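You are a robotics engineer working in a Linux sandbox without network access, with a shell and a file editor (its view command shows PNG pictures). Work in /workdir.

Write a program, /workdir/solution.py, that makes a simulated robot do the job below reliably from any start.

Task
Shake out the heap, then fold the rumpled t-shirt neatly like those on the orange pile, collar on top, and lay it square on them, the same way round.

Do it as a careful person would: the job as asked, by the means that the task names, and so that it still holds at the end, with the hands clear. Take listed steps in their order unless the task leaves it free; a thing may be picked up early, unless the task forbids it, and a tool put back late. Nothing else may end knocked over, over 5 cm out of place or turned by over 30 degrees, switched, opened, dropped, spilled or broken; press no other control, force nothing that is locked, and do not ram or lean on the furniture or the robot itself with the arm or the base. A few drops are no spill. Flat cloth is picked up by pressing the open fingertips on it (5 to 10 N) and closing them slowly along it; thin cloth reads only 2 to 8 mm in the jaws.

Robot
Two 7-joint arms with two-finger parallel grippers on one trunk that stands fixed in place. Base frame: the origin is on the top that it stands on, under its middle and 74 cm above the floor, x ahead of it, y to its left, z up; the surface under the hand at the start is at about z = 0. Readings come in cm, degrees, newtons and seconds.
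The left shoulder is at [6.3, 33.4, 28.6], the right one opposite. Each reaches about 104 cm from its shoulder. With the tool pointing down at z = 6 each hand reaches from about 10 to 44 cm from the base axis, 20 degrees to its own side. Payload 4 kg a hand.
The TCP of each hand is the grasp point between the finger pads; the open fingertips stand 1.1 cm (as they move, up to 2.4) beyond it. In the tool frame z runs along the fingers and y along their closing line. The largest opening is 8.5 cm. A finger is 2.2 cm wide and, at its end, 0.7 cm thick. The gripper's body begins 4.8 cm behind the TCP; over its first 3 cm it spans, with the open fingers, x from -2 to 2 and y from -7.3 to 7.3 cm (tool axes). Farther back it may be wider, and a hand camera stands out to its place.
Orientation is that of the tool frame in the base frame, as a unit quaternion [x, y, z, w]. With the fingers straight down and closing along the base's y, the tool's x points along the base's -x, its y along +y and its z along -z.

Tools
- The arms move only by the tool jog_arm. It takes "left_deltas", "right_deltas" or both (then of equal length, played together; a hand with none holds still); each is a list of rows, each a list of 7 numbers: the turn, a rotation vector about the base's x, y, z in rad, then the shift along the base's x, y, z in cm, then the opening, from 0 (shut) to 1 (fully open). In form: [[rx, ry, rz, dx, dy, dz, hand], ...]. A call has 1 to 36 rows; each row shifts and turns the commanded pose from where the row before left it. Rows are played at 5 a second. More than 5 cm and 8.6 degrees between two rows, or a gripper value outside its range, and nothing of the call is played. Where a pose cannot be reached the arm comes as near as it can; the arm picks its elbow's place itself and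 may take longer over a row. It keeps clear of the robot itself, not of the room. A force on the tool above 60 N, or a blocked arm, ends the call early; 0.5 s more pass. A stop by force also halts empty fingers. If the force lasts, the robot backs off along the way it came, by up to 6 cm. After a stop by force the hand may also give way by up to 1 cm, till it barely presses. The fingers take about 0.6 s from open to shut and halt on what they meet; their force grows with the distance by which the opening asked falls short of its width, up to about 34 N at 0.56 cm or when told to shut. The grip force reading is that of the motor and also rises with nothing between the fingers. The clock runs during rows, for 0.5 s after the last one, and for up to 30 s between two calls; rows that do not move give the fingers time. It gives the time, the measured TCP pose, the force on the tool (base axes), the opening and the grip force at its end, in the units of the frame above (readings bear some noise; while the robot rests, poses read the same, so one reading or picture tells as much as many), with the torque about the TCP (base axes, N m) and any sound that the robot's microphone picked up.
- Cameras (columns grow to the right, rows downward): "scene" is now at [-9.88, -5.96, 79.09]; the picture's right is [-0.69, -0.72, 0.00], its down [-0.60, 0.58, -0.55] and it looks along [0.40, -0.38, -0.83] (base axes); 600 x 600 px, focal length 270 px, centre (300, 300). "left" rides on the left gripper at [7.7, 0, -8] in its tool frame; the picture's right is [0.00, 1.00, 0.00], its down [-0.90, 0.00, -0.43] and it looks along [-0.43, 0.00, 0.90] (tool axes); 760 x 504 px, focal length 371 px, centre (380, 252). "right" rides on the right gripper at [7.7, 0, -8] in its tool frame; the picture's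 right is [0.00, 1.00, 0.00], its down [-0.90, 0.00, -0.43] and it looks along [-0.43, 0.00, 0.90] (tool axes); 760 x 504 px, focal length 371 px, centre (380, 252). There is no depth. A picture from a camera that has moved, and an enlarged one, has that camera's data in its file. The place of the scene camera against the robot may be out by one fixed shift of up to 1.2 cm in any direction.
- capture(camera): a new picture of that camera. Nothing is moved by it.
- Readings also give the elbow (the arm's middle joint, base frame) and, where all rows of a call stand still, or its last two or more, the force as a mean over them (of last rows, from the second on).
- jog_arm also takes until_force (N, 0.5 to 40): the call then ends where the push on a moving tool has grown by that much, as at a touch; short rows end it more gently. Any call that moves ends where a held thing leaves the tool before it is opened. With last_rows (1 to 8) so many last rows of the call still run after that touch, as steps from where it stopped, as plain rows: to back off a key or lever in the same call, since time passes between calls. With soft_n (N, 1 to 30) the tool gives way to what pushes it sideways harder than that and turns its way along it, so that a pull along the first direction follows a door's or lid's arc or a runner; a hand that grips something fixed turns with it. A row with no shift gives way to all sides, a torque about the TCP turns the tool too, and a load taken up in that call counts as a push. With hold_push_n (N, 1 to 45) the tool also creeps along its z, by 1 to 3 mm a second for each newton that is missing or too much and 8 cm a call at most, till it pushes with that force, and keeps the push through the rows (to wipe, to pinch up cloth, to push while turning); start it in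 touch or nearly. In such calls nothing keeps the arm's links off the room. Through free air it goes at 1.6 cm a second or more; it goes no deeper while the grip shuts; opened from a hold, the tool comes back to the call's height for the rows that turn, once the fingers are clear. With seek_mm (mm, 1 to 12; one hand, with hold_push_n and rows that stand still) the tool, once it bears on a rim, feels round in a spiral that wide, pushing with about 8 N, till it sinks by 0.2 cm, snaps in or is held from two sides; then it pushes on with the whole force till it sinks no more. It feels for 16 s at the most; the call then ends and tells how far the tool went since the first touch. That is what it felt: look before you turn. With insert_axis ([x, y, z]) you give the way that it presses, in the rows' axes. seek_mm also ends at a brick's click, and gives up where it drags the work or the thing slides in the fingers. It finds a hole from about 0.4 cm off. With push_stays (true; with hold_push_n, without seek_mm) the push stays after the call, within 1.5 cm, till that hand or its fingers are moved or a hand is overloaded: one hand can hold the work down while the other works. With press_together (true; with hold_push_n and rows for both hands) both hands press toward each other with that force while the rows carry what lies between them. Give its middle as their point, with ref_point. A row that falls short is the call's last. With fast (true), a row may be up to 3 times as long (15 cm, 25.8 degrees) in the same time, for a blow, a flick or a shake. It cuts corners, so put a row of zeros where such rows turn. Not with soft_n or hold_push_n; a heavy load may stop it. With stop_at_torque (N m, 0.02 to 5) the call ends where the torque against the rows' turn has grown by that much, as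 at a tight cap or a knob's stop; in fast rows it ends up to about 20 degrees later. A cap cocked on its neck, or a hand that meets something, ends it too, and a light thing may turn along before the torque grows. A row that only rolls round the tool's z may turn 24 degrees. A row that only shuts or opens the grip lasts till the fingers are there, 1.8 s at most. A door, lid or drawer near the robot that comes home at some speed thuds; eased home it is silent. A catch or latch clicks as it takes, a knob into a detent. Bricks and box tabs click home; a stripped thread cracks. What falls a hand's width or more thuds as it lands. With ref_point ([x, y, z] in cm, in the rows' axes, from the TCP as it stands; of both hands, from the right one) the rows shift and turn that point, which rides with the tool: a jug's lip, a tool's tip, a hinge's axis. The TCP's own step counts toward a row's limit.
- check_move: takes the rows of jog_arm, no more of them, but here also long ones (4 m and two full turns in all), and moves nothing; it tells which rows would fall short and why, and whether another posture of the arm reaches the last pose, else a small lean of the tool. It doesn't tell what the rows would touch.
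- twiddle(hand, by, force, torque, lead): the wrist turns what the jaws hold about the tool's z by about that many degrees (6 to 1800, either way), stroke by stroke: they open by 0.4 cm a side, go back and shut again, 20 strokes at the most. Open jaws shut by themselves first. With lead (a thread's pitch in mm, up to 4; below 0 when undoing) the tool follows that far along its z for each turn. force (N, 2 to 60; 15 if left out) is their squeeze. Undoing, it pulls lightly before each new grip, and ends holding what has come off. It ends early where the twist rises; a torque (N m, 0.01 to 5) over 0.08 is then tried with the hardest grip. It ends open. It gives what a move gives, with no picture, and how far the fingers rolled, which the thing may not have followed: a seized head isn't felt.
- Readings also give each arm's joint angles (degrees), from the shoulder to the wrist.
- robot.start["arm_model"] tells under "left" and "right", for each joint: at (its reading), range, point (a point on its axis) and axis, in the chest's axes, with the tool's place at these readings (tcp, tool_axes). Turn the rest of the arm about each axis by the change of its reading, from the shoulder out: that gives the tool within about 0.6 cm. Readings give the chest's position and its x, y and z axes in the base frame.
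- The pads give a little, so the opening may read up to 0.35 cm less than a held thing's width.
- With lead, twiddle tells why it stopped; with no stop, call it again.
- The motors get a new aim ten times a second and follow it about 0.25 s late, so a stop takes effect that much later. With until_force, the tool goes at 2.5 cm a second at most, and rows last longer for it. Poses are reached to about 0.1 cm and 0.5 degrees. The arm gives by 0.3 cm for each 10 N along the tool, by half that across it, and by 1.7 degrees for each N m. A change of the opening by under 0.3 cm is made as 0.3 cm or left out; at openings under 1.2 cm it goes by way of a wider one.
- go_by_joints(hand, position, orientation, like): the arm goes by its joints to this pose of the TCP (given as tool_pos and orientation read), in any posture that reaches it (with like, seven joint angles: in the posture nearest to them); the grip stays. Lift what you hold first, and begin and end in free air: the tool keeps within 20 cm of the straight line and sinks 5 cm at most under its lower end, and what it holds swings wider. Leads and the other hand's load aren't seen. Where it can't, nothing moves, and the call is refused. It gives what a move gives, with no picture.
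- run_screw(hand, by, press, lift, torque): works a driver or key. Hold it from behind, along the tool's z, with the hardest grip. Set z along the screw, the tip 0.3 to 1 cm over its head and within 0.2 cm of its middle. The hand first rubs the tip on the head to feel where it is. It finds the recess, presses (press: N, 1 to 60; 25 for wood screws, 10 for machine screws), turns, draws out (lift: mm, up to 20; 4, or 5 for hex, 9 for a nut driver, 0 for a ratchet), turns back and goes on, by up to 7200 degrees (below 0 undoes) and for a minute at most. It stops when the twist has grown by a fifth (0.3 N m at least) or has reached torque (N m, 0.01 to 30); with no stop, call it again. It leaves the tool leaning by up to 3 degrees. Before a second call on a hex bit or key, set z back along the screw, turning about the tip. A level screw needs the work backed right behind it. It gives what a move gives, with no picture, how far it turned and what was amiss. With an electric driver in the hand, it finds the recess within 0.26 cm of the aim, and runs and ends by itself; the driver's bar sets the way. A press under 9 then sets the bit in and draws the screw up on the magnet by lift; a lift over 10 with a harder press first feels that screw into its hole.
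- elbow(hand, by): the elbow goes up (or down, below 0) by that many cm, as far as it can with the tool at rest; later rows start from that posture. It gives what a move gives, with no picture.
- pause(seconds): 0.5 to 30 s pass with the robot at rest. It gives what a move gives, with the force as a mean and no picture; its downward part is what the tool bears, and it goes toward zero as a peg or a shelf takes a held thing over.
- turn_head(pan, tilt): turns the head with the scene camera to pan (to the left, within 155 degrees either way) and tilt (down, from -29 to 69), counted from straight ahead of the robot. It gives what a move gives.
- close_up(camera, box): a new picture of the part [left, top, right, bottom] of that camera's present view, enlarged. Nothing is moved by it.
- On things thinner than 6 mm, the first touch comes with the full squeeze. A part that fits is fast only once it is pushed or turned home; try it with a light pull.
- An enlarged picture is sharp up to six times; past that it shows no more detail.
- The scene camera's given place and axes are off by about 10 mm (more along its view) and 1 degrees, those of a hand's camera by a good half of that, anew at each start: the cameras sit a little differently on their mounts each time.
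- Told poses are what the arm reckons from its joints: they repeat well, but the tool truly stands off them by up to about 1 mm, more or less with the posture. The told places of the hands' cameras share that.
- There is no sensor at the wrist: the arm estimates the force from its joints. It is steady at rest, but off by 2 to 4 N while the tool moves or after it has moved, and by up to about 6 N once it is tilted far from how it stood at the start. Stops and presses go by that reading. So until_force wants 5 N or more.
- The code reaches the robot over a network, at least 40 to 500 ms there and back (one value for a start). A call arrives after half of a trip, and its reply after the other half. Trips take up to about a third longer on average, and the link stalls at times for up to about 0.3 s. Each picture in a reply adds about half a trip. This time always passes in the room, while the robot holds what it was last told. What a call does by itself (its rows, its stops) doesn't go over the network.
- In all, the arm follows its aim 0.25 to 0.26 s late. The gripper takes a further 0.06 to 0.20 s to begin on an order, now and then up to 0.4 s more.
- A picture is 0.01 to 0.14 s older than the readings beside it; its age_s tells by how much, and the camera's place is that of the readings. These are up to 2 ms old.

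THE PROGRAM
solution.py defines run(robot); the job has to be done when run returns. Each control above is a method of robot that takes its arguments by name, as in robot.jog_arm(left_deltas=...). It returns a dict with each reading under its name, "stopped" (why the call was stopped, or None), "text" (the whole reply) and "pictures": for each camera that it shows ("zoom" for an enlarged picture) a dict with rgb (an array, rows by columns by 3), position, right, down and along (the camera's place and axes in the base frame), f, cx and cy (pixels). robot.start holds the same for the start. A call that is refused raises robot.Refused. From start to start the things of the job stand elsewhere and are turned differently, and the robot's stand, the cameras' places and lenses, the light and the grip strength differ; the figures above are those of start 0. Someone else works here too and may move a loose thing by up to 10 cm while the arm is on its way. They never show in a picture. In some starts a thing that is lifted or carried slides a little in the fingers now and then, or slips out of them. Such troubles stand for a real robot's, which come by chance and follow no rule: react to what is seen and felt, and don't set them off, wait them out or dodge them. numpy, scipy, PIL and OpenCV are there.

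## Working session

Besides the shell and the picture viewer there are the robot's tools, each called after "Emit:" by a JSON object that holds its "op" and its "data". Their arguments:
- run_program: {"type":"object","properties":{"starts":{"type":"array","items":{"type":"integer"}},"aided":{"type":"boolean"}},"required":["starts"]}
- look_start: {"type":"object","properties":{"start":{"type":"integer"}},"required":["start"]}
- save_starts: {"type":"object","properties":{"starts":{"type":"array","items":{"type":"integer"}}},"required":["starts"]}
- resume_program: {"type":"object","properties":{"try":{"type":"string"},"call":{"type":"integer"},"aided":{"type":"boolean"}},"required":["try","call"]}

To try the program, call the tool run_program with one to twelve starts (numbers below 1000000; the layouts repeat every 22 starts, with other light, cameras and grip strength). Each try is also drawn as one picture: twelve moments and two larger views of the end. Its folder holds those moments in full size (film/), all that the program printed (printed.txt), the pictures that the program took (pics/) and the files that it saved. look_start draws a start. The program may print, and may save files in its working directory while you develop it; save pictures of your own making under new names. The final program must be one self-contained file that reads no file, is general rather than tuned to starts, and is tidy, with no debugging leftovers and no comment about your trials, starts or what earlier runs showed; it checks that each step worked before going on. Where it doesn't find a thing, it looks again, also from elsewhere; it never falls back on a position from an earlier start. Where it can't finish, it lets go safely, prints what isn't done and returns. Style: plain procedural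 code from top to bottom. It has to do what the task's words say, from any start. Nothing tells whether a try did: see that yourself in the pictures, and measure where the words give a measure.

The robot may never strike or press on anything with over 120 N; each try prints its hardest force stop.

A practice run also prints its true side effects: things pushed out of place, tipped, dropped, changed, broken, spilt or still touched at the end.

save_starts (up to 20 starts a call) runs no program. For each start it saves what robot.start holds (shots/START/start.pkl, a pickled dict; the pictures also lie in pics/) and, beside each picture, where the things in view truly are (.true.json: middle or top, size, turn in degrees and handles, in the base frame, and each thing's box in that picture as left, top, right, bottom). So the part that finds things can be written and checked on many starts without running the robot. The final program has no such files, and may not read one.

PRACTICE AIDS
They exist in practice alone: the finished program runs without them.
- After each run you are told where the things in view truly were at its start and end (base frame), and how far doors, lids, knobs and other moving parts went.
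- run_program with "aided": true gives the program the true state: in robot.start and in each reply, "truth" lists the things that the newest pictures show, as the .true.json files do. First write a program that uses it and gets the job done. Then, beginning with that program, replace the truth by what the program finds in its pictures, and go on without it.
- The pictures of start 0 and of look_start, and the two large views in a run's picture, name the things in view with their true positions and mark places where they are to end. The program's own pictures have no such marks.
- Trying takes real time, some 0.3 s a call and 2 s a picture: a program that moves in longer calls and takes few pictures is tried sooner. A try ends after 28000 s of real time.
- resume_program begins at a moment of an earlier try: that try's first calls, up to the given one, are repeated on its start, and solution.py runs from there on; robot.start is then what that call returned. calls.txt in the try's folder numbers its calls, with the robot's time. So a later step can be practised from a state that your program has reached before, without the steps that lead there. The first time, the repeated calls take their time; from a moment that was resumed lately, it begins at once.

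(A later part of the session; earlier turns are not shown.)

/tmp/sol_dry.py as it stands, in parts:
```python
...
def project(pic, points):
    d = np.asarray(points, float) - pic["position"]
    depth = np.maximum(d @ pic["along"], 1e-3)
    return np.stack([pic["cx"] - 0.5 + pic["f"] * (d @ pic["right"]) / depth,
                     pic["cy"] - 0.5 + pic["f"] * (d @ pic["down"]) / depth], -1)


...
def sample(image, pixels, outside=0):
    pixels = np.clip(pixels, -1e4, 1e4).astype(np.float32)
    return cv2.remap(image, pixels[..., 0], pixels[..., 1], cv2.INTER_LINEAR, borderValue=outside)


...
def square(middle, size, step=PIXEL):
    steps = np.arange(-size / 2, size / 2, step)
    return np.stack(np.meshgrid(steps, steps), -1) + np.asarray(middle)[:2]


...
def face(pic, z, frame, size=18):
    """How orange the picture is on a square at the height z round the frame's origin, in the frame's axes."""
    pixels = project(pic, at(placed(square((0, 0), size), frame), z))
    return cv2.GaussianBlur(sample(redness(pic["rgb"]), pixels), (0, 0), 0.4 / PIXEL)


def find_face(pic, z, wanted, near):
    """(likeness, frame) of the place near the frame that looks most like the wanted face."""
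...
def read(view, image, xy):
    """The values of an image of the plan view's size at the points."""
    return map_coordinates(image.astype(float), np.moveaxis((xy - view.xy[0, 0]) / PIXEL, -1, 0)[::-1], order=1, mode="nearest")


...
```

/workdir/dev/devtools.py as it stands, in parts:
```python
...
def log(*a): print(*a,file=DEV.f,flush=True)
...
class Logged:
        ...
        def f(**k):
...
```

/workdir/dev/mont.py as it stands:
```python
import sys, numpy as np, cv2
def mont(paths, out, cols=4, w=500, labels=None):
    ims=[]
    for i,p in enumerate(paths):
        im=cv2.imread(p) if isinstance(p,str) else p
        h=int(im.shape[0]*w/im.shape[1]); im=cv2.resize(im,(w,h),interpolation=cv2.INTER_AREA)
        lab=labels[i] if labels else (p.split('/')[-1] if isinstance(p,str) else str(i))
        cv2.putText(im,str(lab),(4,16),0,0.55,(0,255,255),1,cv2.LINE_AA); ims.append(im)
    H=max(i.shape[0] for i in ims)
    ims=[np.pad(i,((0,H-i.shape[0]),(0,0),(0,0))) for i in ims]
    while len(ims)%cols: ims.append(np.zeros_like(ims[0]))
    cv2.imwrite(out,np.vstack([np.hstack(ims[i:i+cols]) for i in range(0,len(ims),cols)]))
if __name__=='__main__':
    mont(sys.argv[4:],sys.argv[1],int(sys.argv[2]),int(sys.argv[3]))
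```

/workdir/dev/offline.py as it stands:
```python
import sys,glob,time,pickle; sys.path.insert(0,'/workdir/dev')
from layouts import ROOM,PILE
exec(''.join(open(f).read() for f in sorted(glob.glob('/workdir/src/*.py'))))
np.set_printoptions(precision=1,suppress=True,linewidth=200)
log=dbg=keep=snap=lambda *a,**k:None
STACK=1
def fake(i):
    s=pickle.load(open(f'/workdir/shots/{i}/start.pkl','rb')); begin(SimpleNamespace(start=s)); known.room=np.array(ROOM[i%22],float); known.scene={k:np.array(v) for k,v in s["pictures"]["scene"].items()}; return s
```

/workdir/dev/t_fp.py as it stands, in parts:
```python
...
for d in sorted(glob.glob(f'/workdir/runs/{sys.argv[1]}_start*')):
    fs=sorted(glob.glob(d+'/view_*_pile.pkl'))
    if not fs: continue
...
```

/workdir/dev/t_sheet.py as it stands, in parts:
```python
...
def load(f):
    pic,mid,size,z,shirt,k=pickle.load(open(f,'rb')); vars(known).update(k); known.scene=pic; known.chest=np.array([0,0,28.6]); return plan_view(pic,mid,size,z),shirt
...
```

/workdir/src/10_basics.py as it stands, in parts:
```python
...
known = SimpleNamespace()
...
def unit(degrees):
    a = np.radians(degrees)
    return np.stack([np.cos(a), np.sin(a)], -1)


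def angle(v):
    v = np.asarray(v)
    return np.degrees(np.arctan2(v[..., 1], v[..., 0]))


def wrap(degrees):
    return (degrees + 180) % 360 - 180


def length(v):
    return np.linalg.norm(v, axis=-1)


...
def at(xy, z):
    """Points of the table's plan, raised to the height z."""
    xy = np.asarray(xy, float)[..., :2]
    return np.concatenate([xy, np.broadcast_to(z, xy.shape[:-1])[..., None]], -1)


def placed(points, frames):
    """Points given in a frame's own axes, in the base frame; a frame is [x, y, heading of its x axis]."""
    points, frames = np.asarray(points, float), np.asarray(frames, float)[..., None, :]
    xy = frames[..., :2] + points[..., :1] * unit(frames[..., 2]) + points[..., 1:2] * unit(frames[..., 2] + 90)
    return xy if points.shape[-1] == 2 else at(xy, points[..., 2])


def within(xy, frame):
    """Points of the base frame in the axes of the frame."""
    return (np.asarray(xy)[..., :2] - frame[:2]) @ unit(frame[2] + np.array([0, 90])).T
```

```bash
cd /workdir; for s in 48 55 52 58 62 59 64 51 50 57 56 47; do echo "== $s $(grep -o 'wall=[0-9]*/[0-9]*' runs/021_start$s/log.txt | tail -1)"; grep -h -e '^! ' -e '^FAILED' runs/021_start$s/log.txt | grep -v -e '^! pile at' -e '^! limit' -e '^! guess' | cut -c1-150; done | cut -c1-150 | head -230
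```

```text
== 48 wall=2/7275
! pile 100 [0. 0.] 0.0
! push 53 left [ -0.   55.  336.8] -> [20.2 46.4] [-14.9  61.4   1.9 -23.2  18.4  -7.9   8.5] [  7.6  51.7   2.  -23.2  27.6 -11.8   8.5]
! pile 100 [-0.3  0.7] 5.0
! push 5 left [ 20.   47.3 341.8] -> [-0. 55.] [ 35.4  43.2   2.4 161.8  -7.2  -6.    8.5] [ 13.1  51.8   2.5 161.8 -21.5  -1.4   8.5]
! slid 98 [ -0.   55.  341.8] [ -0.9  52.1 353.8]
! push 420 right [ -0.9  52.1 353.8] -> [-0. 55.] [-6.6 37.7  2.4 83.8  8.5  4.1  8.5] [-5.1 43.2  2.4 83.8  9.   9.1  8.5]
! straighten
! to rest
FAILED no clear way for the hands ['fold_and_stack', 'pile_home', 'push_pile', 'approach', 'travel']
! open True [-2.4  1. ] 0.0 [9.9 0.2] [25.4 32. ] 42.0 25.75 False
! slack 90 29.36290466940801
! open True [1.7 0.4] 8.0 [17.  8.] [21.1 33.3] 41.02943599574001 0.0 False
FAILED the first fold is not neat ['fold_and_stack', 'fold_and_stack', 'retried', 'fold_second_side']
! open True [1.9 0.4] 8.0 [17.3  8. ] [21.1 33.9] 41.016494177676655 0.0 False
! open True [-0.9  0.7] 2.0 [12.5  3.3] [27.8 34.9] 45.62582577547113 0.0 True
! fold 22
! strip [18.6 20.3] wide 20.5 len 47.0 shoulders [44.9 47. ]
! fold 134
! pile 99 [-0.3  0. ] 0.0
! push 33 left [ -1.1  52.1 353.8] -> [25.  49.3] [-16.8  55.5   2.4  -6.2   4.1  -8.5   8.5] [ 11.8  52.4   2.5  -6.2  19.  -10.1   8.5]
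! pile 99 [ 0.  -4.3] -20.0
! packet [22.7 21.4] 90 78 [ 0.8 -0.4] 6.0
! move 39
! done 82 [-0.6 -1.4] -12.0 beyond 1.6
FAILED the shirt does not lie neatly and square on the pile ['fold_and_stack', 'fold_and_stack', 'retried', 'check_stack']
! out of wall time
! push 111 right [ 24.6  45.  333.8] -> [-0. 55.] [ 38.6  37.5   2.4 153.8  -1.    9.4   8.5] [ 11.9  48.3   2.6 153.8 -23.4  20.4   8.5]
! slid 99 [ -0.   54.9 333.8] [  2.   59.2 318.8]
! push 226 left [  2.   59.2 318.8] -> [-0. 55.] [ 10.   71.9   2.4 228.8  -9.3   1.5   8.5] [  6.9  65.4   2.4 228.8 -12.6  -2.3   8.5]
== 55 wall=2/6326
! pile 99 [0. 0.] 0.0
! push 3 left [ -1.4  62.2 355.2] -> [23.8 55.6] [-17.1  66.3   1.8  -4.8   5.   -0.4   8.5] [10.6 59.   1.8 -4.8 10.  -0.8  8.5]
! pile 99 [-0.3  1.7] 3.0
! push 14 left [ 23.4  57.5 358.2] -> [-1.4 62.2] [ 39.3  54.6   1.8 178.2  -5.    0.2   8.5] [ 12.   59.7   1.8 178.2 -10.    0.3   8.5]
! slid 99 [ -1.4  62.3 358.2] [ -0.9  61.6 362.2]
! slack 90 inf
! open True [1.5 3.8] 1.0 [6.5 3.1] [25.7 29.7] 39.297939640012196 4.125 False
! open True [0.5 0.5] 3.0 [16.2  2.4] [25.8 36. ] 46.59089822285979 0.0 True
! fold 27
! strip [19.7 19.3] wide 20.3 len 47.8 shoulders [46.7 47.5]
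! fold 37
! pile 100 [-0.2  0. ] 0.0
! push 4 left [ -1.1  61.5 362.2] -> [23.9 53.6] [-17.2  66.6   1.8   2.2   5.    0.2   8.5] [ 9.9 57.8  2.   2.2 30.   1.2  8.5]
! pile 99 [-0.3  2.5] 1.0
! packet [23.5 21.4] 93 87 [ 1.2 -0.1] -4.0
! move 39
! done 85 [-0.8 -0.7] -3.0 beyond 0.9
! push 9 left [ 23.3  56.1 363.2] -> [-1.1 61.5] [ 39.4  54.2   2.4 183.2  -4.5  -8.3   8.5] [ 12.4  60.2   2.4 183.2  -9.5  -8.6   8.5]
! slid 99 [ -1.1  61.6 363.2] [ -3.3  57.7 377.2]
! push 254 left [ -3.3  57.7 377.2] -> [-1.1 61.5] [-14.1  41.1   2.4  17.2   7.1  -6.2   8.5] [-10.7  47.2   2.4  17.2  11.9  -4.7   8.5]
! slid 99 [ -1.1  61.6 377.2] [ -1.9  58.6 374.2]
! push 323 right [ -1.9  58.6 374.2] -> [-1.1 61.5] [ -4.4  42.7   2.4 104.2 -10.2   7.7   8.5] [ -2.9  48.1   2.5 104.2 -12.7  17.4   8.5]
! straighten
! to rest
FAILED no clear way for the hands ['pile_home', 'push_pile', 'approach', 'make_way', 'travel']
! push 323 right [ -1.9  58.6 374.2] -> [-1.1 61.5] [ -4.4  42.7   2.4 104.2 -10.2   7.7   8.5] [ -2.9  48.1   2.5 104.2 -12.7  17.4   8.5]
! straighten
! to rest
FAILED no clear way for the hands ['pile_home', 'push_pile', 'approach', 'make_way', 'travel']
! push 323 right [ -1.9  58.6 374.2] -> [-1.1 61.5] [ -4.4  42.7   2.4 104.2 -10.2   7.7   8.5] [ -2.9  48.1   2.5 104.2 -12.7  17.4   8.5]
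! straighten
! to rest
FAILED no clear way for the hands ['fold_and_stack', 'fold_and_stack', 'retried', 'pile_home', 'push_pile', 'approach', 'make_way', 'travel']
! out of wall time
! push 323 right [ -1.9  58.6 374.2] -> [-1.1 61.5] [ -4.4  42.7   2.4 104.2 -10.2   7.7   8.5] [ -2.9  48.1   2.5 104.2 -12.7  17.4   8.5]
! straighten
! to rest
== 52 wall=16/6226
! pile 98 [-1.9  2.3] -2.0
! open True [ 0.  -0.4] -1.0 [14.4  0.5] [26.6 35.8] 45.32868604924239 0.0 True
! fold 8
! pile 88 [ 3.  -0.2] -13.0
! strip [20.9 21.5] wide 22.0 len 46.3 shoulders [44.6 44.8]
! fold 12
! pile 99 [ 3.  -1.6] -1.0
! packet [23.5 22.7] 93 91 [ 0.2 -0.8] -2.0
! move 8
! done 88 [-0.2 -0.5] 1.0 beyond 5.1
FAILED the shirt does not lie neatly and square on the pile ['fold_and_stack', 'fold_and_stack', 'retried', 'check_stack']
FAILED a hand was held up with the shirt in it ['hang_by_side', 'shake_out', 'spread', 'follow']
! pile 97 [10.2  3.5] -6.0
! open True [0.6 1. ] 3.0 [15.7  4.6] [25.5 34.7] 42.48529157249601 0.0 False
FAILED the first fold is not neat ['fold_and_stack', 'fold_and_stack', 'retried', 'fold_second_side']
! open True [0.4 1. ] 3.0 [15.3  4.4] [25.4 34.5] 42.485291572496 0.0 False
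! out of wall time
== 58 wall=26/6419
FAILED the fingers did not shut on cloth ['hang_by_side', 'take_side', 'pinch']
FAILED the fingers did not shut on cloth ['hang_by_side', 'take_side', 'pinch']
FAILED the fingers did not shut on cloth ['fold_and_stack', 'fold_and_stack', 'retried', 'hang_by_side', 'take_side', 'pinch']
! open True [-0.6 -2.3] -1.0 [17.2  1.5] [22.9 38.5] 47.106182788425464 0.0 False
FAILED the first fold is not neat ['fold_and_stack', 'fold_and_stack', 'retried', 'fold_second_side']
! open True [-0.3 -1.3] -1.0 [16.8  1.4] [27.3 34. ] 46.4141549101889 0.0 True
! fold 14
! strip [19.2 23.3] wide 23.7 len 47.9 shoulders [46.6 45.6]
! fold 37
FAILED the fingers did not shut on cloth ['fold_in_half', 'fold_over', 'pinch']
! strip [19.2 23.5] wide 23.3 len 48.0 shoulders [46.1 44.4]
! fold 15
! pile 99 [0. 0.] -1.0
! packet [24.1 23.6] 91 97 [-0.8  0.4] 6.0
! move 47
! done 98 [0.3 0.2] -1.0 beyond 2.6
FAILED the shirt does not lie neatly and square on the pile ['fold_and_stack', 'fold_and_stack', 'retried', 'check_stack']
FAILED the shirt slipped from the fingers ['fold_and_stack', 'fold_and_stack', 'fold_first_side', 'carry', 'follow']
! out of wall time
== 62 wall=5/3098
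! open True [ 0.1 -1.6] -0.0 [15.4  3. ] [24.7 35.2] 45.26827975948837 0.0 True
! fold 9
! strip [19.4 20.2] wide 20.7 len 47.1 shoulders [45.5 47.1]
! fold 18
! pile 100 [0. 0.] 0.0
! packet [24.1 21.7] 93 86 [ 0.8 -1.5] 1.0
! move 24
! done 95 [-1.   0.3] -1.0 beyond 2.1
! SUCCESS
== 59 wall=22/5989
FAILED the fingers did not shut on cloth ['hang_by_side', 'take_far_corner', 'pinch']
FAILED the shirt's tip was not caught ['hang_by_side', 'shake_out', 'take_tip']
FAILED the fingers did not shut on cloth ['fold_and_stack', 'fold_and_stack', 'retried', 'hang_by_side', 'take_side', 'pinch']
! open True [ 1.7 -0.4] 4.0 [6.2 2.1] [26.1 32.6] 44.490675025600325 0.0 False
FAILED the first fold is not neat ['fold_and_stack', 'fold_and_stack', 'retried', 'fold_second_side']
! open True [ 1.7 -0.5] 4.0 [6.4 2.2] [26.2 32.6] 44.469316084157406 0.0 False
! out of wall time
== 64 wall=22/5919
! open True [1.7 2.7] 1.0 [20.5  2.5] [23.1 28.2] 33.844508358689644 0.0 False
FAILED the first fold is not neat ['fold_and_stack', 'fold_and_stack', 'retried', 'fold_second_side']
! open True [1.7 2.7] 1.0 [20.6  2.5] [23.3 27.9] 33.77470787741366 0.0 False
! open True [ 0.5 -0.5] -1.0 [10.8  4.3] [24.9 28.4] 42.33281920897698 0.0 False
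FAILED the first fold is not neat ['fold_and_stack', 'fold_and_stack', 'retried', 'fold_second_side']
! open True [ 0.5 -0.5] -1.0 [11.   4.7] [24.6 28.8] 42.020860334924095 0.0 False
! open True [ 0.5 -0.9] -1.0 [15.   1.7] [26.9 35.1] 47.10513784829138 0.0 True
! fold 8
! strip [19.1 22.2] wide 22.2 len 48.2 shoulders [46.7 47.3]
! fold 30
! pile 100 [0. 0.] 0.0
! packet [20.7 22.2] 89 46 [-12.    1.3] 1.0
FAILED the shirt is not folded like those on the pile ['fold_and_stack', 'fold_and_stack', 'retried', 'lay_on_pile', 'measure_packet']
! out of wall time
== 51 wall=19/6833
FAILED the shirt's tip was not caught ['hang_by_side', 'shake_out', 'take_tip']
! open True [-0.3  0.7] -8.0 [15.5  4.2] [23.7 35.8] 40.34977830808538 0.0 False
FAILED the first fold is not neat ['fold_and_stack', 'fold_and_stack', 'retried', 'fold_second_side']
! open True [-0.3  0.7] -8.0 [15.5  4.2] [23.5 35.7] 40.19118373474461 0.0 False
FAILED the fingers did not shut on cloth ['hang_by_side', 'take_side', 'pinch']
! open True [-0.9 -1.5] -4.0 [11.   2.1] [25.7 33. ] 44.7319587628866 0.0 False
FAILED the first fold is not neat ['fold_and_stack', 'fold_and_stack', 'retried', 'fold_second_side']
! open True [-1.3 -0.8] 0.0 [10.2  2.1] [25.7 32.1] 45.8437836439133 0.0 False
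FAILED the first fold is not neat ['fold_and_stack', 'fold_and_stack', 'retried', 'fold_second_side']
! open True [ 0.5 -1.7] -4.0 [14.9  3. ] [26.  33.7] 47.21732271772005 0.0 True
! fold 51
! strip [19.4 18.7] wide 20.3 len 48.2 shoulders [47.7 47. ]
! fold 38
! pile 100 [0. 0.] 0.0
! packet [21.7 20.9] 96 49 [2.8 1.1] -4.0
FAILED the shirt is not folded like those on the pile ['fold_and_stack', 'fold_and_stack', 'retried', 'lay_on_pile', 'measure_packet']
! out of wall time
== 50 wall=4/4718
! open True [0.1 1.3] 2.0 [11.7  1.5] [27.2 34.6] 45.42789463413754 0.0 False
FAILED the first fold is not neat ['fold_and_stack', 'fold_and_stack', 'retried', 'fold_second_side']
! open True [0.1 1.2] 2.0 [11.7  1.7] [27.2 34.8] 45.4307392313404 0.0 False
! open True [ 1.  -0.4] 3.0 [16.3  4.4] [25.8 33.7] 44.02164911784103 0.0 True
! fold 8
! strip [18.8 19.5] wide 20.5 len 46.8 shoulders [43.4 46.7]
! fold 25
! pile 99 [0. 0.] 0.0
! packet [22.9 20.5] 92 89 [0.8 0.5] -1.0
! move 22
! done 94 [ 0.3 -0.2] 1.0 beyond 1.5
! SUCCESS
== 57 wall=5/3529
FAILED a hand was held up with the shirt in it ['fold_and_stack', 'fold_and_stack', 'fold_first_side', 'follow']
! open True [ 1.4 -1.1] 3.0 [15.8  1.2] [27.4 34.6] 46.58361368790008 0.0 True
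! fold 18
! strip [17.9 21.9] wide 21.7 len 48.9 shoulders [47.3 47.2]
! fold 16
! pile 99 [0. 0.] 0.0
! packet [24.4 21.5] 94 96 [ 1. -0.] -1.0
! move 20
! done 98 [-0.8 -0.5] -2.0 beyond 2.0
! SUCCESS
== 56 wall=29/6539
FAILED the shirt slipped from the fingers ['hang_by_side', 'shake_out', 'spread', 'carry', 'follow']
! open True [3.3 1.6] 5.0 [6.7 2. ] [25.2 32.6] 41.83455881941067 0.0 False
FAILED the first fold is not neat ['fold_and_stack', 'fold_and_stack', 'retried', 'fold_second_side']
! open True [3.3 1.7] 5.0 [6.7 1.8] [25.  32.8] 41.668360016185815 0.0 False
! open True [1.2 0.3] -3.0 [15.4  2.6] [26.7 35.5] 46.4491819455391 0.0 True
! fold 8
! strip [19.4 22.6] wide 22.6 len 47.7 shoulders [46.8 46. ]
! fold 36
! pile 99 [-0.3  0.3] 0.0
! packet [23.3 23.3] 91 63 [2.5 0.1] -4.0
! move 44
! done 74 [ 0.  -0.5] 2.0 beyond 2.9
FAILED the shirt does not lie neatly and square on the pile ['fold_and_stack', 'fold_and_stack', 'retried', 'check_stack']
! out of wall time
== 47 wall=17/6968
! open True [-1.6 -1.1] -2.0 [15.5  1.5] [25.4 35.9] 43.376627066333874 0.0 True
! fold 9
! strip [19.  20.6] wide 21.0 len 45.8 shoulders [44.1 45.2]
! fold 71
FAILED an arm would come too near something ['fold_in_half', 'fold_over', 'follow', 'play', 'safe_rows']
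! strip [18.5 21.8] wide 22.3 len 44.6 shoulders [43.4 44.4]
! fold 487
! pile 99 [0. 0.] 0.0
! packet [23.8 23.2] 84 45 [-3.7 15.2] -26.0
FAILED the shirt is not folded like those on the pile ['fold_and_stack', 'fold_and_stack', 'retried', 'lay_on_pile', 'measure_packet']
! open True [-2.  -0.7] -3.0 [17.1  2.3] [25.8 36.6] 45.28037654437074 0.0 True
! fold 10
! strip [19.1 20.8] wide 21.1 len 47.6 shoulders [47.  44.4]
! fold 67
! pile 98 [-0.  -0.5] 0.0
! packet [25.  22.9] 91 95 [0.8 1. ] -3.0
! move 209
FAILED an arm would come too near something ['lay_on_pile', 'pinch', 'play', 'safe_rows']
! pile 98 [0. 0.] 0.0
! packet [24.9 22.9] 91 95 [0.8 1. ] -3.0
! move 210
FAILED an arm would come too near something ['lay_on_pile', 'pinch', 'play', 'safe_rows']
! pile 98 [0. 0.] -1.0
! packet [24.9 22.9] 91 95 [0.8 1. ] -3.0
! move 186
! straight up
! done 95 [-1.3 -0.3] 0.0 beyond 3.1
FAILED the shirt does not lie neatly and square on the pile ['fold_and_stack', 'fold_and_stack', 'retried', 'check_stack']
! out of wall time
```

```bash
cd /workdir; cat dev/m.py; python3 dev/m.py 021 8 230 strip,packet,over,endclose 64 51 58 56 47 52 48 55
```

```text
# m.py RUN cols width pattern[,pattern] [starts]: montage of debug pictures
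import sys,glob,re; sys.path.insert(0,'/workdir/dev'); from mont import mont
run,cols,w,pat=sys.argv[1:5]; fs=[]
for d in ([f'/workdir/runs/{run}_start{s}' for s in sys.argv[5:]] or sorted(glob.glob(f'/workdir/runs/{run}_start*'))):
    fs+=[f for f in sorted(glob.glob(d+'/dbg_*.png')) if f.split('_')[-1][:-4] in pat.split(',')]
mont(fs,'/workdir/view/m.png',int(cols),int(w),[f.split('start')[-1].replace('/dbg_',' ')[:-4] for f in fs]); print(len(fs))
34
```

View /workdir/view/m.png

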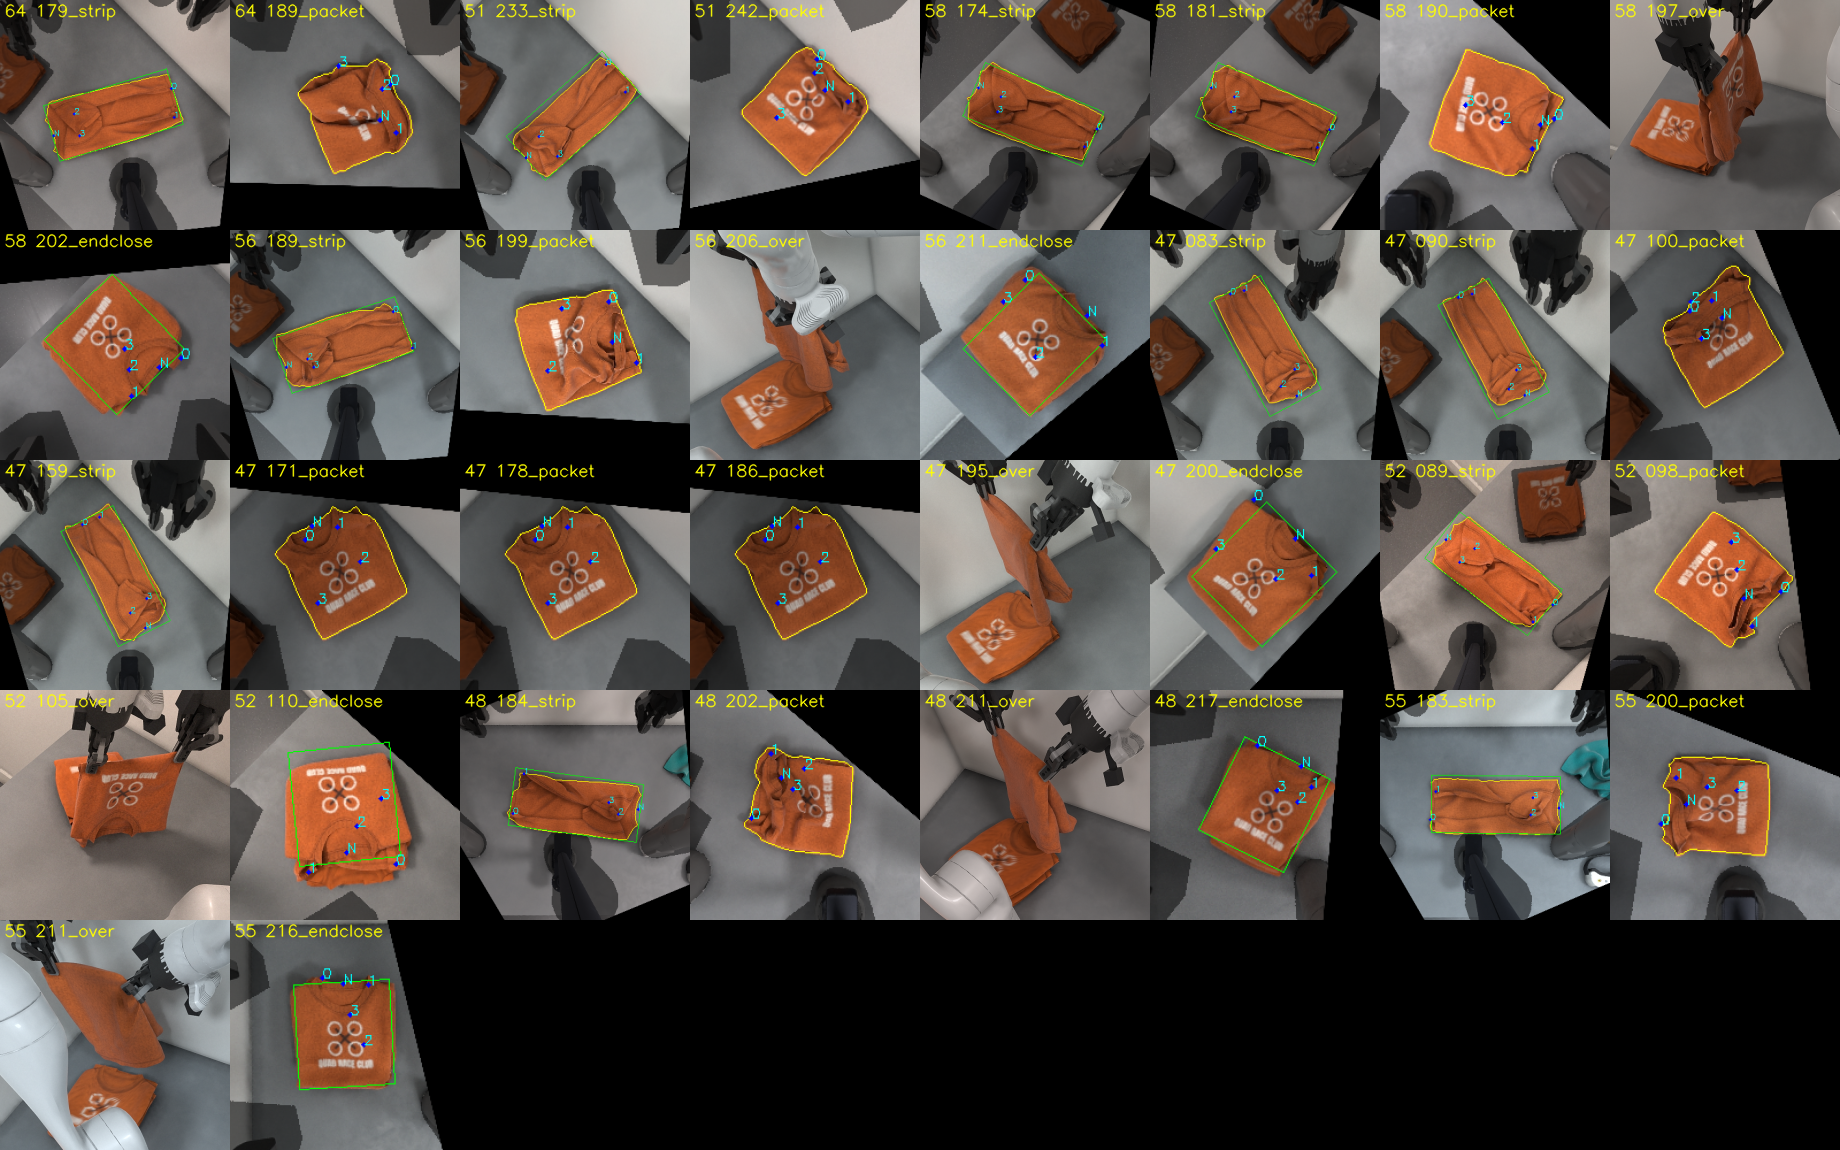

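```bash
cd /workdir; cat > dev/t_pk.py <<'EOF'
exec(open('/workdir/dev/t_sheet.py').read().split("if __name__")[0])
import re
ims=[];labs=[]; known.misses=0
for run in sys.argv[1:]:
  for d in sorted(glob.glob(f'/workdir/runs/{run}_start*')):
    n=0; L=open(d+'/log.txt').read().split('\n'); pin=None; new=False; st=''
    for i,l in enumerate(L):
        m=re.match(r'\[(\d+) ',l); n=int(m[1]) if m else n
        if l.startswith('! strip'): new=True; st=l; j=i; pin=None
        if l.startswith('PINCH') and new and pin is None: pin=l[6:]
        if l.startswith('FRAME packet') and new:
            new=False; fr=np.array(l.split('[')[1][:-1].split(),float)
            v,shirt=load(f'{d}/view_{n:03d}_packet.pkl')
            im=sample(v.pic['rgb'],project(v.pic,at(placed(square((0,0),36,0.12)[...,::-1]*[-1,-1],fr),1)))
            ims.append(im[...,::-1].copy()); labs.append(f"{run[1:]}/{d.split('start')[-1]} {pin}")
            ls=[re.findall(r'([LR])\[([^\]]*)\] y(\S+) l(\S+) w([\d.]+)',x) for x in L[j:i] if x.startswith('[') and 'jog' in x]
            ls=[x for x in ls if len(x)==2 and all(0<float(h[4])<1.5 for h in x)]
            def desc(x): return ' '.join(f"{h[0]}{within(np.array(h[1].split(),float),fr).round(1)} y{wrap(2*(float(h[2])-fr[2]))/2:.0f} l{(np.array(h[3].split(','),float)@unit(fr[2]+np.array([0,90])).T).round()}" for h in x)
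            print(run,d.split('start')[-1],pin,desc(ls[0]),'=>',desc(ls[-1]))
mont(ims,'/workdir/view/m.png',7,270,labs)
EOF
python3 dev/t_pk.py 021 020 017 | sed 's/  */ /g'
```

```text
021 47 [0.19, 0.48] L[-29.3 7.4] y-75 l[5. 1.] R[-29.2 -8.9] y45 l[12. 7.] => L[7.8 7.7] y-75 l[0. 0.] R[ 5.9 -8.5] y45 l[42. -5.]
021 47 [0.43, 0.36] L[-31.3 8.3] y-90 l[ 4. -0.] R[-28.5 -7.4] y-45 l[-2. 7.] => L[8.5 8.7] y-90 l[-5. -9.] R[ 4.2 -6.9] y-45 l[42. -4.]
021 48 [0.57, 0.57] L[-29.5 6.5] y-75 l[-5. 39.] R[-31.9 -7.6] y45 l[33. 29.] => L[6.9 7.2] y-75 l[ 8. 18.] R[ 7.6 -8.8] y45 l[28. 28.]
021 50 [0.4, 0.32] L[-27.6 8.4] y59 l[ -5. -18.] R[-30.9 -6.8] y-60 l[-11. 26.] => L[5.6 8.6] y60 l[-10. -17.] R[ 8.1 -6.5] y-60 l[9. 3.]
021 51 [0.29, 0.32] L[-31.4 8.5] y90 l[ 5. -30.] R[-31.1 -6. ] y60 l[-10. -26.] => L[6.8 8.3] y90 l[ 40. -15.] R[ 7.1 -6.5] y60 l[ 28. -11.]
021 52 [0.39, 0.39] L[-29.5 -8. ] y90 l[5. 0.] R[-29.4 9. ] y-89 l[ 5. -20.] => L[ 6.2 -8.1] y90 l[29. -4.] R[7.2 9.2] y90 l[ 2. -20.]
021 55 [0.68, 0.68] L[-30.7 6.7] y-60 l[-5. 17.] R[-31.6 -8.1] y60 l[15. 17.] => L[8.1 6.7] y-60 l[-0. 20.] R[ 6.9 -8.6] y60 l[39. 16.]
021 56 [0.35, 0.32] L[-31.7 8.5] y-90 l[ 4. -10.] R[-30.7 -6. ] y45 l[-23. -29.] => L[7.9 8.5] y-90 l[19. -6.] R[ 8.5 -6.8] y45 l[ -3. -10.]
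021 57 [0.63, 0.59] L[-31.7 8.9] y-89 l[ 5. -20.] R[-31.5 -7.8] y75 l[ 2. -10.] => L[8. 9.2] y90 l[ 0. -20.] R[ 6.7 -8.4] y75 l[30. 2.]
021 58 [0.32, 0.61] L[-28.3 -7.2] y-75 l[ 7. -10.] R[-29.8 8.9] y-90 l[ 5. -20.] => L[ 3.9 -7. ] y-75 l[ 27. -12.] R[6.6 9. ] y-90 l[ -0. -21.]
021 62 [0.55, 0.62] L[-31.2 -7.6] y-75 l[ 7. -10.] R[-30.3 8.4] y90 l[ 5. -31.] => L[ 6.8 -7.6] y-75 l[ 41. -10.] R[7.7 8.9] y90 l[ 0. -30.]
021 64 [0.65, 0.41] L[-31.1 8.7] y-90 l[ 5. -10.] R[-30.6 -7.6] y45 l[-23. -28.] => L[7.5 8.8] y-90 l[10. -3.] R[ 8.4 -8.8] y45 l[-7. -7.]
020 0 [0.32, 0.4] L[-30.2 -8.6] y45 l[ 5. -0.] R[-31.8 9. ] y-90 l[ 5. -10.] => L[ 5.7 -8.1] y45 l[ 36. -23.] R[8.1 9.8] y-90 l[ 17. -24.]
020 1 [0.32, 0.32] L[-29.9 9. ] y60 l[ -6. -17.] R[-30.8 -9.1] y-60 l[-10. 26.] => L[8.3 9. ] y60 l[ -1. -20.] R[ 8. -8.5] y-60 l[30. 3.]
020 10 [0.21, 0.29] L[-30.9 9.1] y60 l[-10. -27.] R[-32.1 -9. ] y-60 l[-10. 26.] => L[8.6 9.4] y60 l[-15. -26.] R[ 8. -9.5] y-60 l[32. 28.]
020 11 [0.16, 0.36] L[-32.6 6.7] y-45 l[-16. 21.] R[-30.9 -8. ] y75 l[10. 20.] => L[10.2 6.5] y-45 l[-4. 30.] R[ 6.7 -8.4] y75 l[18. 24.]
020 17 [0.53, 0.33] L[-30. 8.3] y-60 l[ 15. -17.] R[-30.7 -7.1] y60 l[ -6. -17.] => L[7.1 8.7] y-60 l[ 12. -15.] R[ 8.7 -7.7] y60 l[ 4. -9.]
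020 19 [0.58, 0.29] L[-31.2 8.8] y60 l[5. 0.] R[-28.9 -9.2] y-45 l[-3. 7.] => L[8.4 8.8] y60 l[0. 0.] R[ 4.6 -8.9] y-45 l[42. 3.]
020 21 [0.25, 0.32] L[-32.2 8.5] y-59 l[10. -9.] R[-29.4 -7.8] y45 l[ -9. -14.] => L[8.6 8.2] y-60 l[20. -2.] R[ 6.6 -8.6] y45 l[20. -2.]
020 3 [0.36, 0.36] L[-31.1 -9.3] y-75 l[-3. 29.] R[-32.3 7.9] y-60 l[-5. 17.] => L[ 7.9 -9.6] y-75 l[-8. 29.] R[8.2 7.7] y-60 l[17. 25.]
020 4 [0.14, 0.27] L[-29.6 5.7] y-60 l[-6. 18.] R[-31.9 -7. ] y60 l[20. 26.] => L[7.6 6.1] y-60 l[-0. 10.] R[ 7.8 -7. ] y60 l[38. 18.]
017 16 [0.28, 0.36] L[-30.9 7.7] y-45 l[-16. 21.] R[-32.2 -9.2] y-61 l[-15. 35.] => L[8. 8.2] y-45 l[-9. 4.] R[ 8.3 -9.2] y-60 l[13. 15.]
017 2 [0.38, 0.32] L[-28.6 8.4] y75 l[ -1. -19.] R[-32.3 -8.4] y-60 l[-10. 26.] => L[5.6 8.6] y75 l[ -5. -19.] R[ 8.1 -7.8] y-60 l[30. 2.]
017 5 [0.41, 0.41] L[-31.5 8.3] y89 l[ 5. -20.] R[-31.6 -7.3] y59 l[ -6. -17.] => L[8. 8.8] y-90 l[ 1. -20.] R[ 8.8 -7.8] y60 l[-5. -9.]
017 9 [0.28, 0.45] L[-30.4 9. ] y60 l[ -6. -18.] R[-31.4 -9.1] y-60 l[-11. 26.] => L[7.8 8.9] y60 l[-10. -17.] R[ 7.9 -8.6] y-60 l[18. 8.]
```

View /workdir/view/m.png

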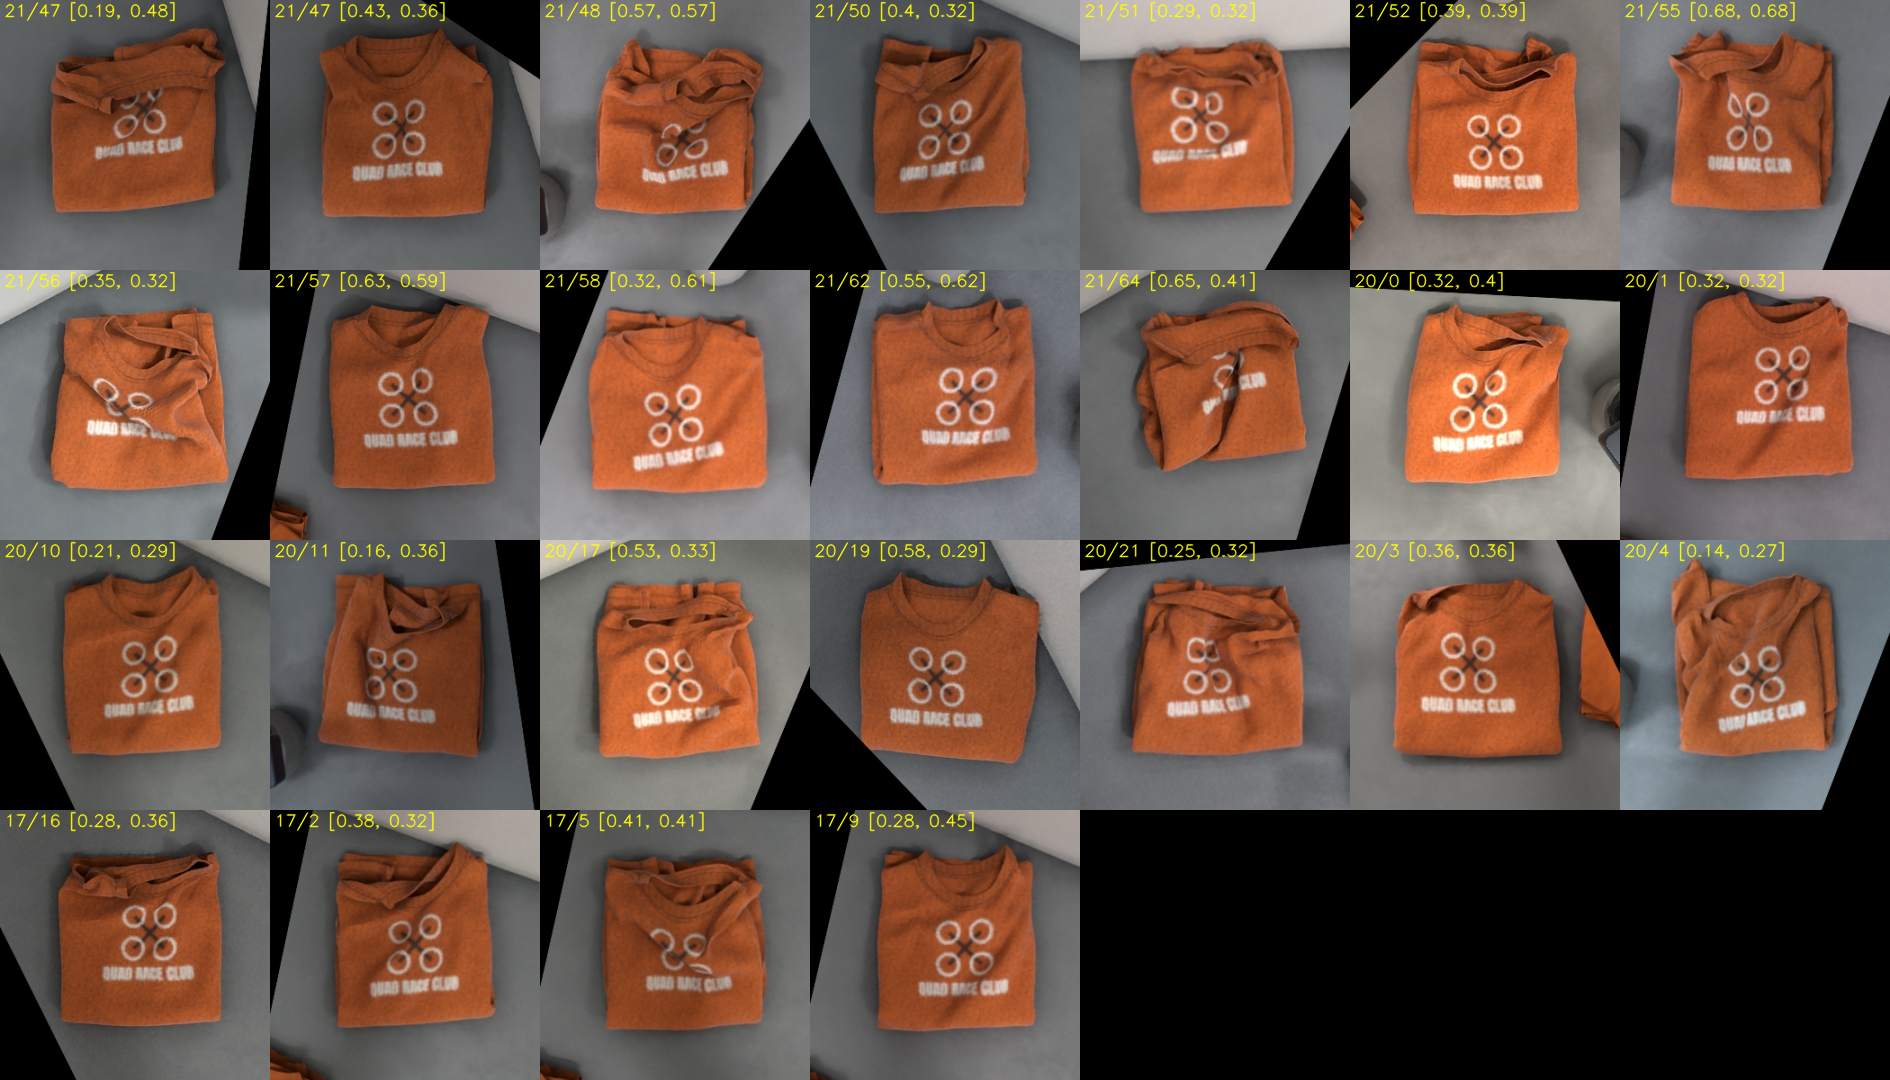

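```bash
cd /workdir; cat > dev/t_st.py <<'EOF'
exec(open('/workdir/dev/t_sheet.py').read().split("if __name__")[0])
import re
ims=[];labs=[]; known.misses=0
for run in sys.argv[1:]:
  for d in sorted(glob.glob(f'/workdir/runs/{run}_start*')):
    n=0; L=open(d+'/log.txt').read().split('\n'); done=False
    if run=='020' and d.split('start')[-1] in('3','4','11'): continue
    pf=sorted(glob.glob(d+'/view_*_pile.pkl'))
    for i,l in enumerate(L):
        m=re.match(r'\[(\d+) ',l); n=int(m[1]) if m else n
        if l.startswith('! done') and not done:
            done=True
            v,_=load(pf[0]); pface=face(v.pic,v.z,known.pile)
            v,shirt=load(f'{d}/view_{n:03d}_endclose.pkl'); T=eval(L[i+1][6:]) if L[i+1].startswith('TRUTH') else []
            lk,fr=find_face(v.pic,v.z,pface,known.pile)
            P=[t for t in T if t['name'].startswith('folded')]; s=''
            if P:
                p=max(P,key=lambda t:t['centre'][2]); f=np.array([*p['centre'][:2],known.pile[2]+wrap(4*(p['yaw']-known.pile[2]))/4])
                c=within(np.array(shirt['corners']),f); s=f"pile err {within(f,known.pile)} {f[2]-known.pile[2]:.0f} x[{c[:,0].min()+12.2:.1f} {c[:,0].max()-12.2:.1f}] y[{c[:,1].min()+10.75:.1f} {c[:,1].max()-10.75:.1f}] size {length(c[0]-c[1]):.1f} {length(c[1]-c[2]):.1f} turn {wrap(4*angle(c[0]-c[1]))/4:.0f} neck {within(np.array(shirt['neck']),f)} top {shirt['top_z']}"
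            name=run[1:]+'/'+d.split('start')[-1]
            print(name,l[7:],'| vs pile',round(100*lk),within(fr,known.pile),fr[2]-known.pile[2],'|',s)
            im=sample(v.pic['rgb'],project(v.pic,at(placed(square((0,0),36,0.12)[...,::-1]*[-1,-1],known.pile),5.5)))
            cv2.rectangle(im,(int(150-10.75/.12),int(150-12.2/.12)),(int(150+10.75/.12),int(150+12.2/.12)),(0,255,0),1)
            ims.append(im[...,::-1].copy()); labs.append(name+l[l.index('beyond')+6:])
print(T[:2])
mont(ims,'/workdir/view/m.png',7,270,labs)
EOF
python3 dev/t_st.py 017 020 021 | sed 's/  */ /g' | cut -c1-900
```

```text
17/16 97 [-1. 0.] 0.0 beyond 1.3 | vs pile 94 [ 1.2 -1.8] -2.0 | pile err [-0.1 0. ] -1 x[0.5 -1.8] y[-0.0 0.8] size 22.1 22.3 turn -2 neck [11.2 -1. ] top 7.6
17/2 97 [-0.7 0. ] -1.0 beyond 1.8 | vs pile 96 [-0.8 -1. ] -3.0 | pile err [-0.2 0. ] 0 x[1.1 -0.1] y[-0.3 -0.2] size 22.8 20.6 turn -3 neck [10.1 -1.5] top 8.2
17/5 86 [-0.2 -0.3] 1.0 beyond 3.0 | vs pile 97 [ 1. -1.] 1.0 | pile err [-0.5 -0.4] 1 x[1.4 -0.3] y[-2.0 0.0] size 20.2 21.4 turn -1 neck [11.5 0.2] top 7.7
17/9 98 [-1. -0.2] -3.0 beyond 1.3 | vs pile 94 [-0.9 -1.4] -5.0 | pile err [-0.1 -0.4] 3 x[-0.3 -0.1] y[-0.5 0.9] size 20.7 21.1 turn -8 neck [ 9.5 -2.3] top 9.0
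20/0 93 [-0.5 -0.5] -3.0 beyond 1.1 | vs pile 96 [0.2 0.3] 1.0 | pile err [-0.1 -0.2] 3 x[1.1 -1.3] y[-1.3 -0.9] size 18.6 18.8 turn 1 neck [10.8 0.7] top 8.5
20/1 91 [-1.5 -0. ] -8.0 beyond 2.0 | vs pile 91 [ 0.9 -2.2] -9.0 | pile err [-0.2 -0.3] 3 x[-1.0 -2.5] y[-1.7 1.4] size 21.9 23.3 turn -11 neck [10.2 -2.6] top 7.8
20/10 96 [-0.5 -0. ] 2.0 beyond 1.7 | vs pile 96 [ 0. -1.2] 1.0 | pile err [ 0.2 -0.2] 1 x[0.3 -1.1] y[-1.6 -0.8] size 21.6 21.3 turn -8 neck [10.6 -0. ] top 7.4
20/17 90 [-0.2 -0.8] 0.0 beyond 1.9 | vs pile 97 [ 0.3 -0.5] 2.0 | pile err [0.1 0. ] 1 x[1.4 -0.8] y[-0.0 0.4] size 20.4 20.6 turn -0 neck [10.5 -0.6] top 8.2
20/19 98 [-0.5 -0.3] 1.0 beyond 1.6 | vs pile 97 [-0.2 0.5] -2.0 | pile err [-0.6 -0.2] 3 x[-0.2 -2.1] y[-1.9 1.1] size 20.7 23.9 turn -13 neck [10.9 1.3] top 7.9
20/21 86 [ 0.7 -0.8] -2.0 beyond 1.6 | vs pile 96 [2.2 1.2] 5.0 | pile err [-0.1 0. ] 1 x[1.1 -0.1] y[-1.7 -0.3] size 20.9 21.3 turn -5 neck [11.8 2.4] top 9.2
21/47 95 [-1.3 -0.3] 0.0 beyond 3.1 | vs pile 95 [-0.4 0.8] -4.0 | pile err [-0.3 0.1] 5 x[-1.4 -1.0] y[-0.5 1.9] size 21.5 20.4 turn -9 neck [10.6 -0.3] top 8.4
21/48 82 [-0.6 -1.4] -12.0 beyond 1.6 | vs pile 90 [ 0.3 -2. ] -5.0 | pile err [ 0. -0.2] 1 x[0.9 -0.6] y[-1.4 -0.1] size 21.5 21.0 turn -8 neck [10.9 -3.5] top 8.1
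21/50 94 [ 0.3 -0.2] 1.0 beyond 1.5 | vs pile 94 [1. 0.3] 1.0 | pile err [-0.1 0. ] 3 x[0.9 -2.6] y[-1.6 -0.4] size 20.9 22.7 turn -11 neck [12.2 -0.6] top 8.1
21/52 88 [-0.2 -0.5] 1.0 beyond 5.1 | vs pile 87 [-0. -1.2] -1.0 | pile err [ 6. -0.4] 1 x[-3.5 -4.2] y[-0.0 1.6] size 22.6 23.1 turn -1 neck [ 4.4 -0.1] top 7.7
21/55 85 [-0.8 -0.7] -3.0 beyond 0.9 | vs pile 97 [ 0.5 -0.5] -5.0 | pile err [-0.3 -0.1] 3 x[1.0 -1.7] y[-1.2 0.8] size 20.1 21.5 turn -5 neck [11.2 -0.7] top 7.7
21/56 74 [ 0. -0.5] 2.0 beyond 2.9 | vs pile 96 [ 3. -0.5] -5.0 | pile err [-0.3 -0.3] -1 x[1.6 -0.3] y[-0.2 2.0] size 21.4 23.7 turn -1 neck [12.9 -3.2] top 8.2
21/57 98 [-0.8 -0.5] -2.0 beyond 2.0 | vs pile 98 [ 0.2 -0.5] -3.0 | pile err [ 0.1 -0.1] 2 x[0.2 -2.3] y[-1.7 0.8] size 19.3 21.4 turn -1 neck [10.7 -0.6] top 7.7
21/58 98 [0.3 0.2] -1.0 beyond 2.6 | vs pile 97 [-0.5 0.5] 4.0 | pile err [0.1 0.1] 3 x[0.6 -0.3] y[0.1 0.5] size 23.1 20.2 turn -1 neck [10.4 2.7] top 8.8
21/62 95 [-1. 0.3] -1.0 beyond 2.1 | vs pile 92 [-0.4 -1.7] -4.0 | pile err [-0.2 -0.1] 2 x[0.0 -1.8] y[-0.4 0.9] size 19.5 21.7 turn -4 neck [11.1 -1.3] top 7.7
[{'name': 'orange club t-shirt', 'centre': [49.0, -26.1, 5.3], 'corners': [[63.6, -25.8, 5.4], [50.0, -11.8, 6.6], [33.3, -25.7, 5.1], [49.5, -41.7, 4.2]], 'top_z': 7.7, 'own_corners': [[47.1, -39.8, 5.5], [39.1, -31.0, 4.8], [48.1, -32.3, 5.3], [44.7, -29.9, 4.7]], 'lies_open': 0.29, 'neck': [39.4, -33.6, 4.8]}, {'name': 'folded orange t-shirt', 'centre': [47.8, -26.2, 3.1], 'size': [21.5, 24.4, 2.1], 'yaw': 138.0, 'tilt': 0, 'foot_top_z': [2.1, 4.1]}]
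```

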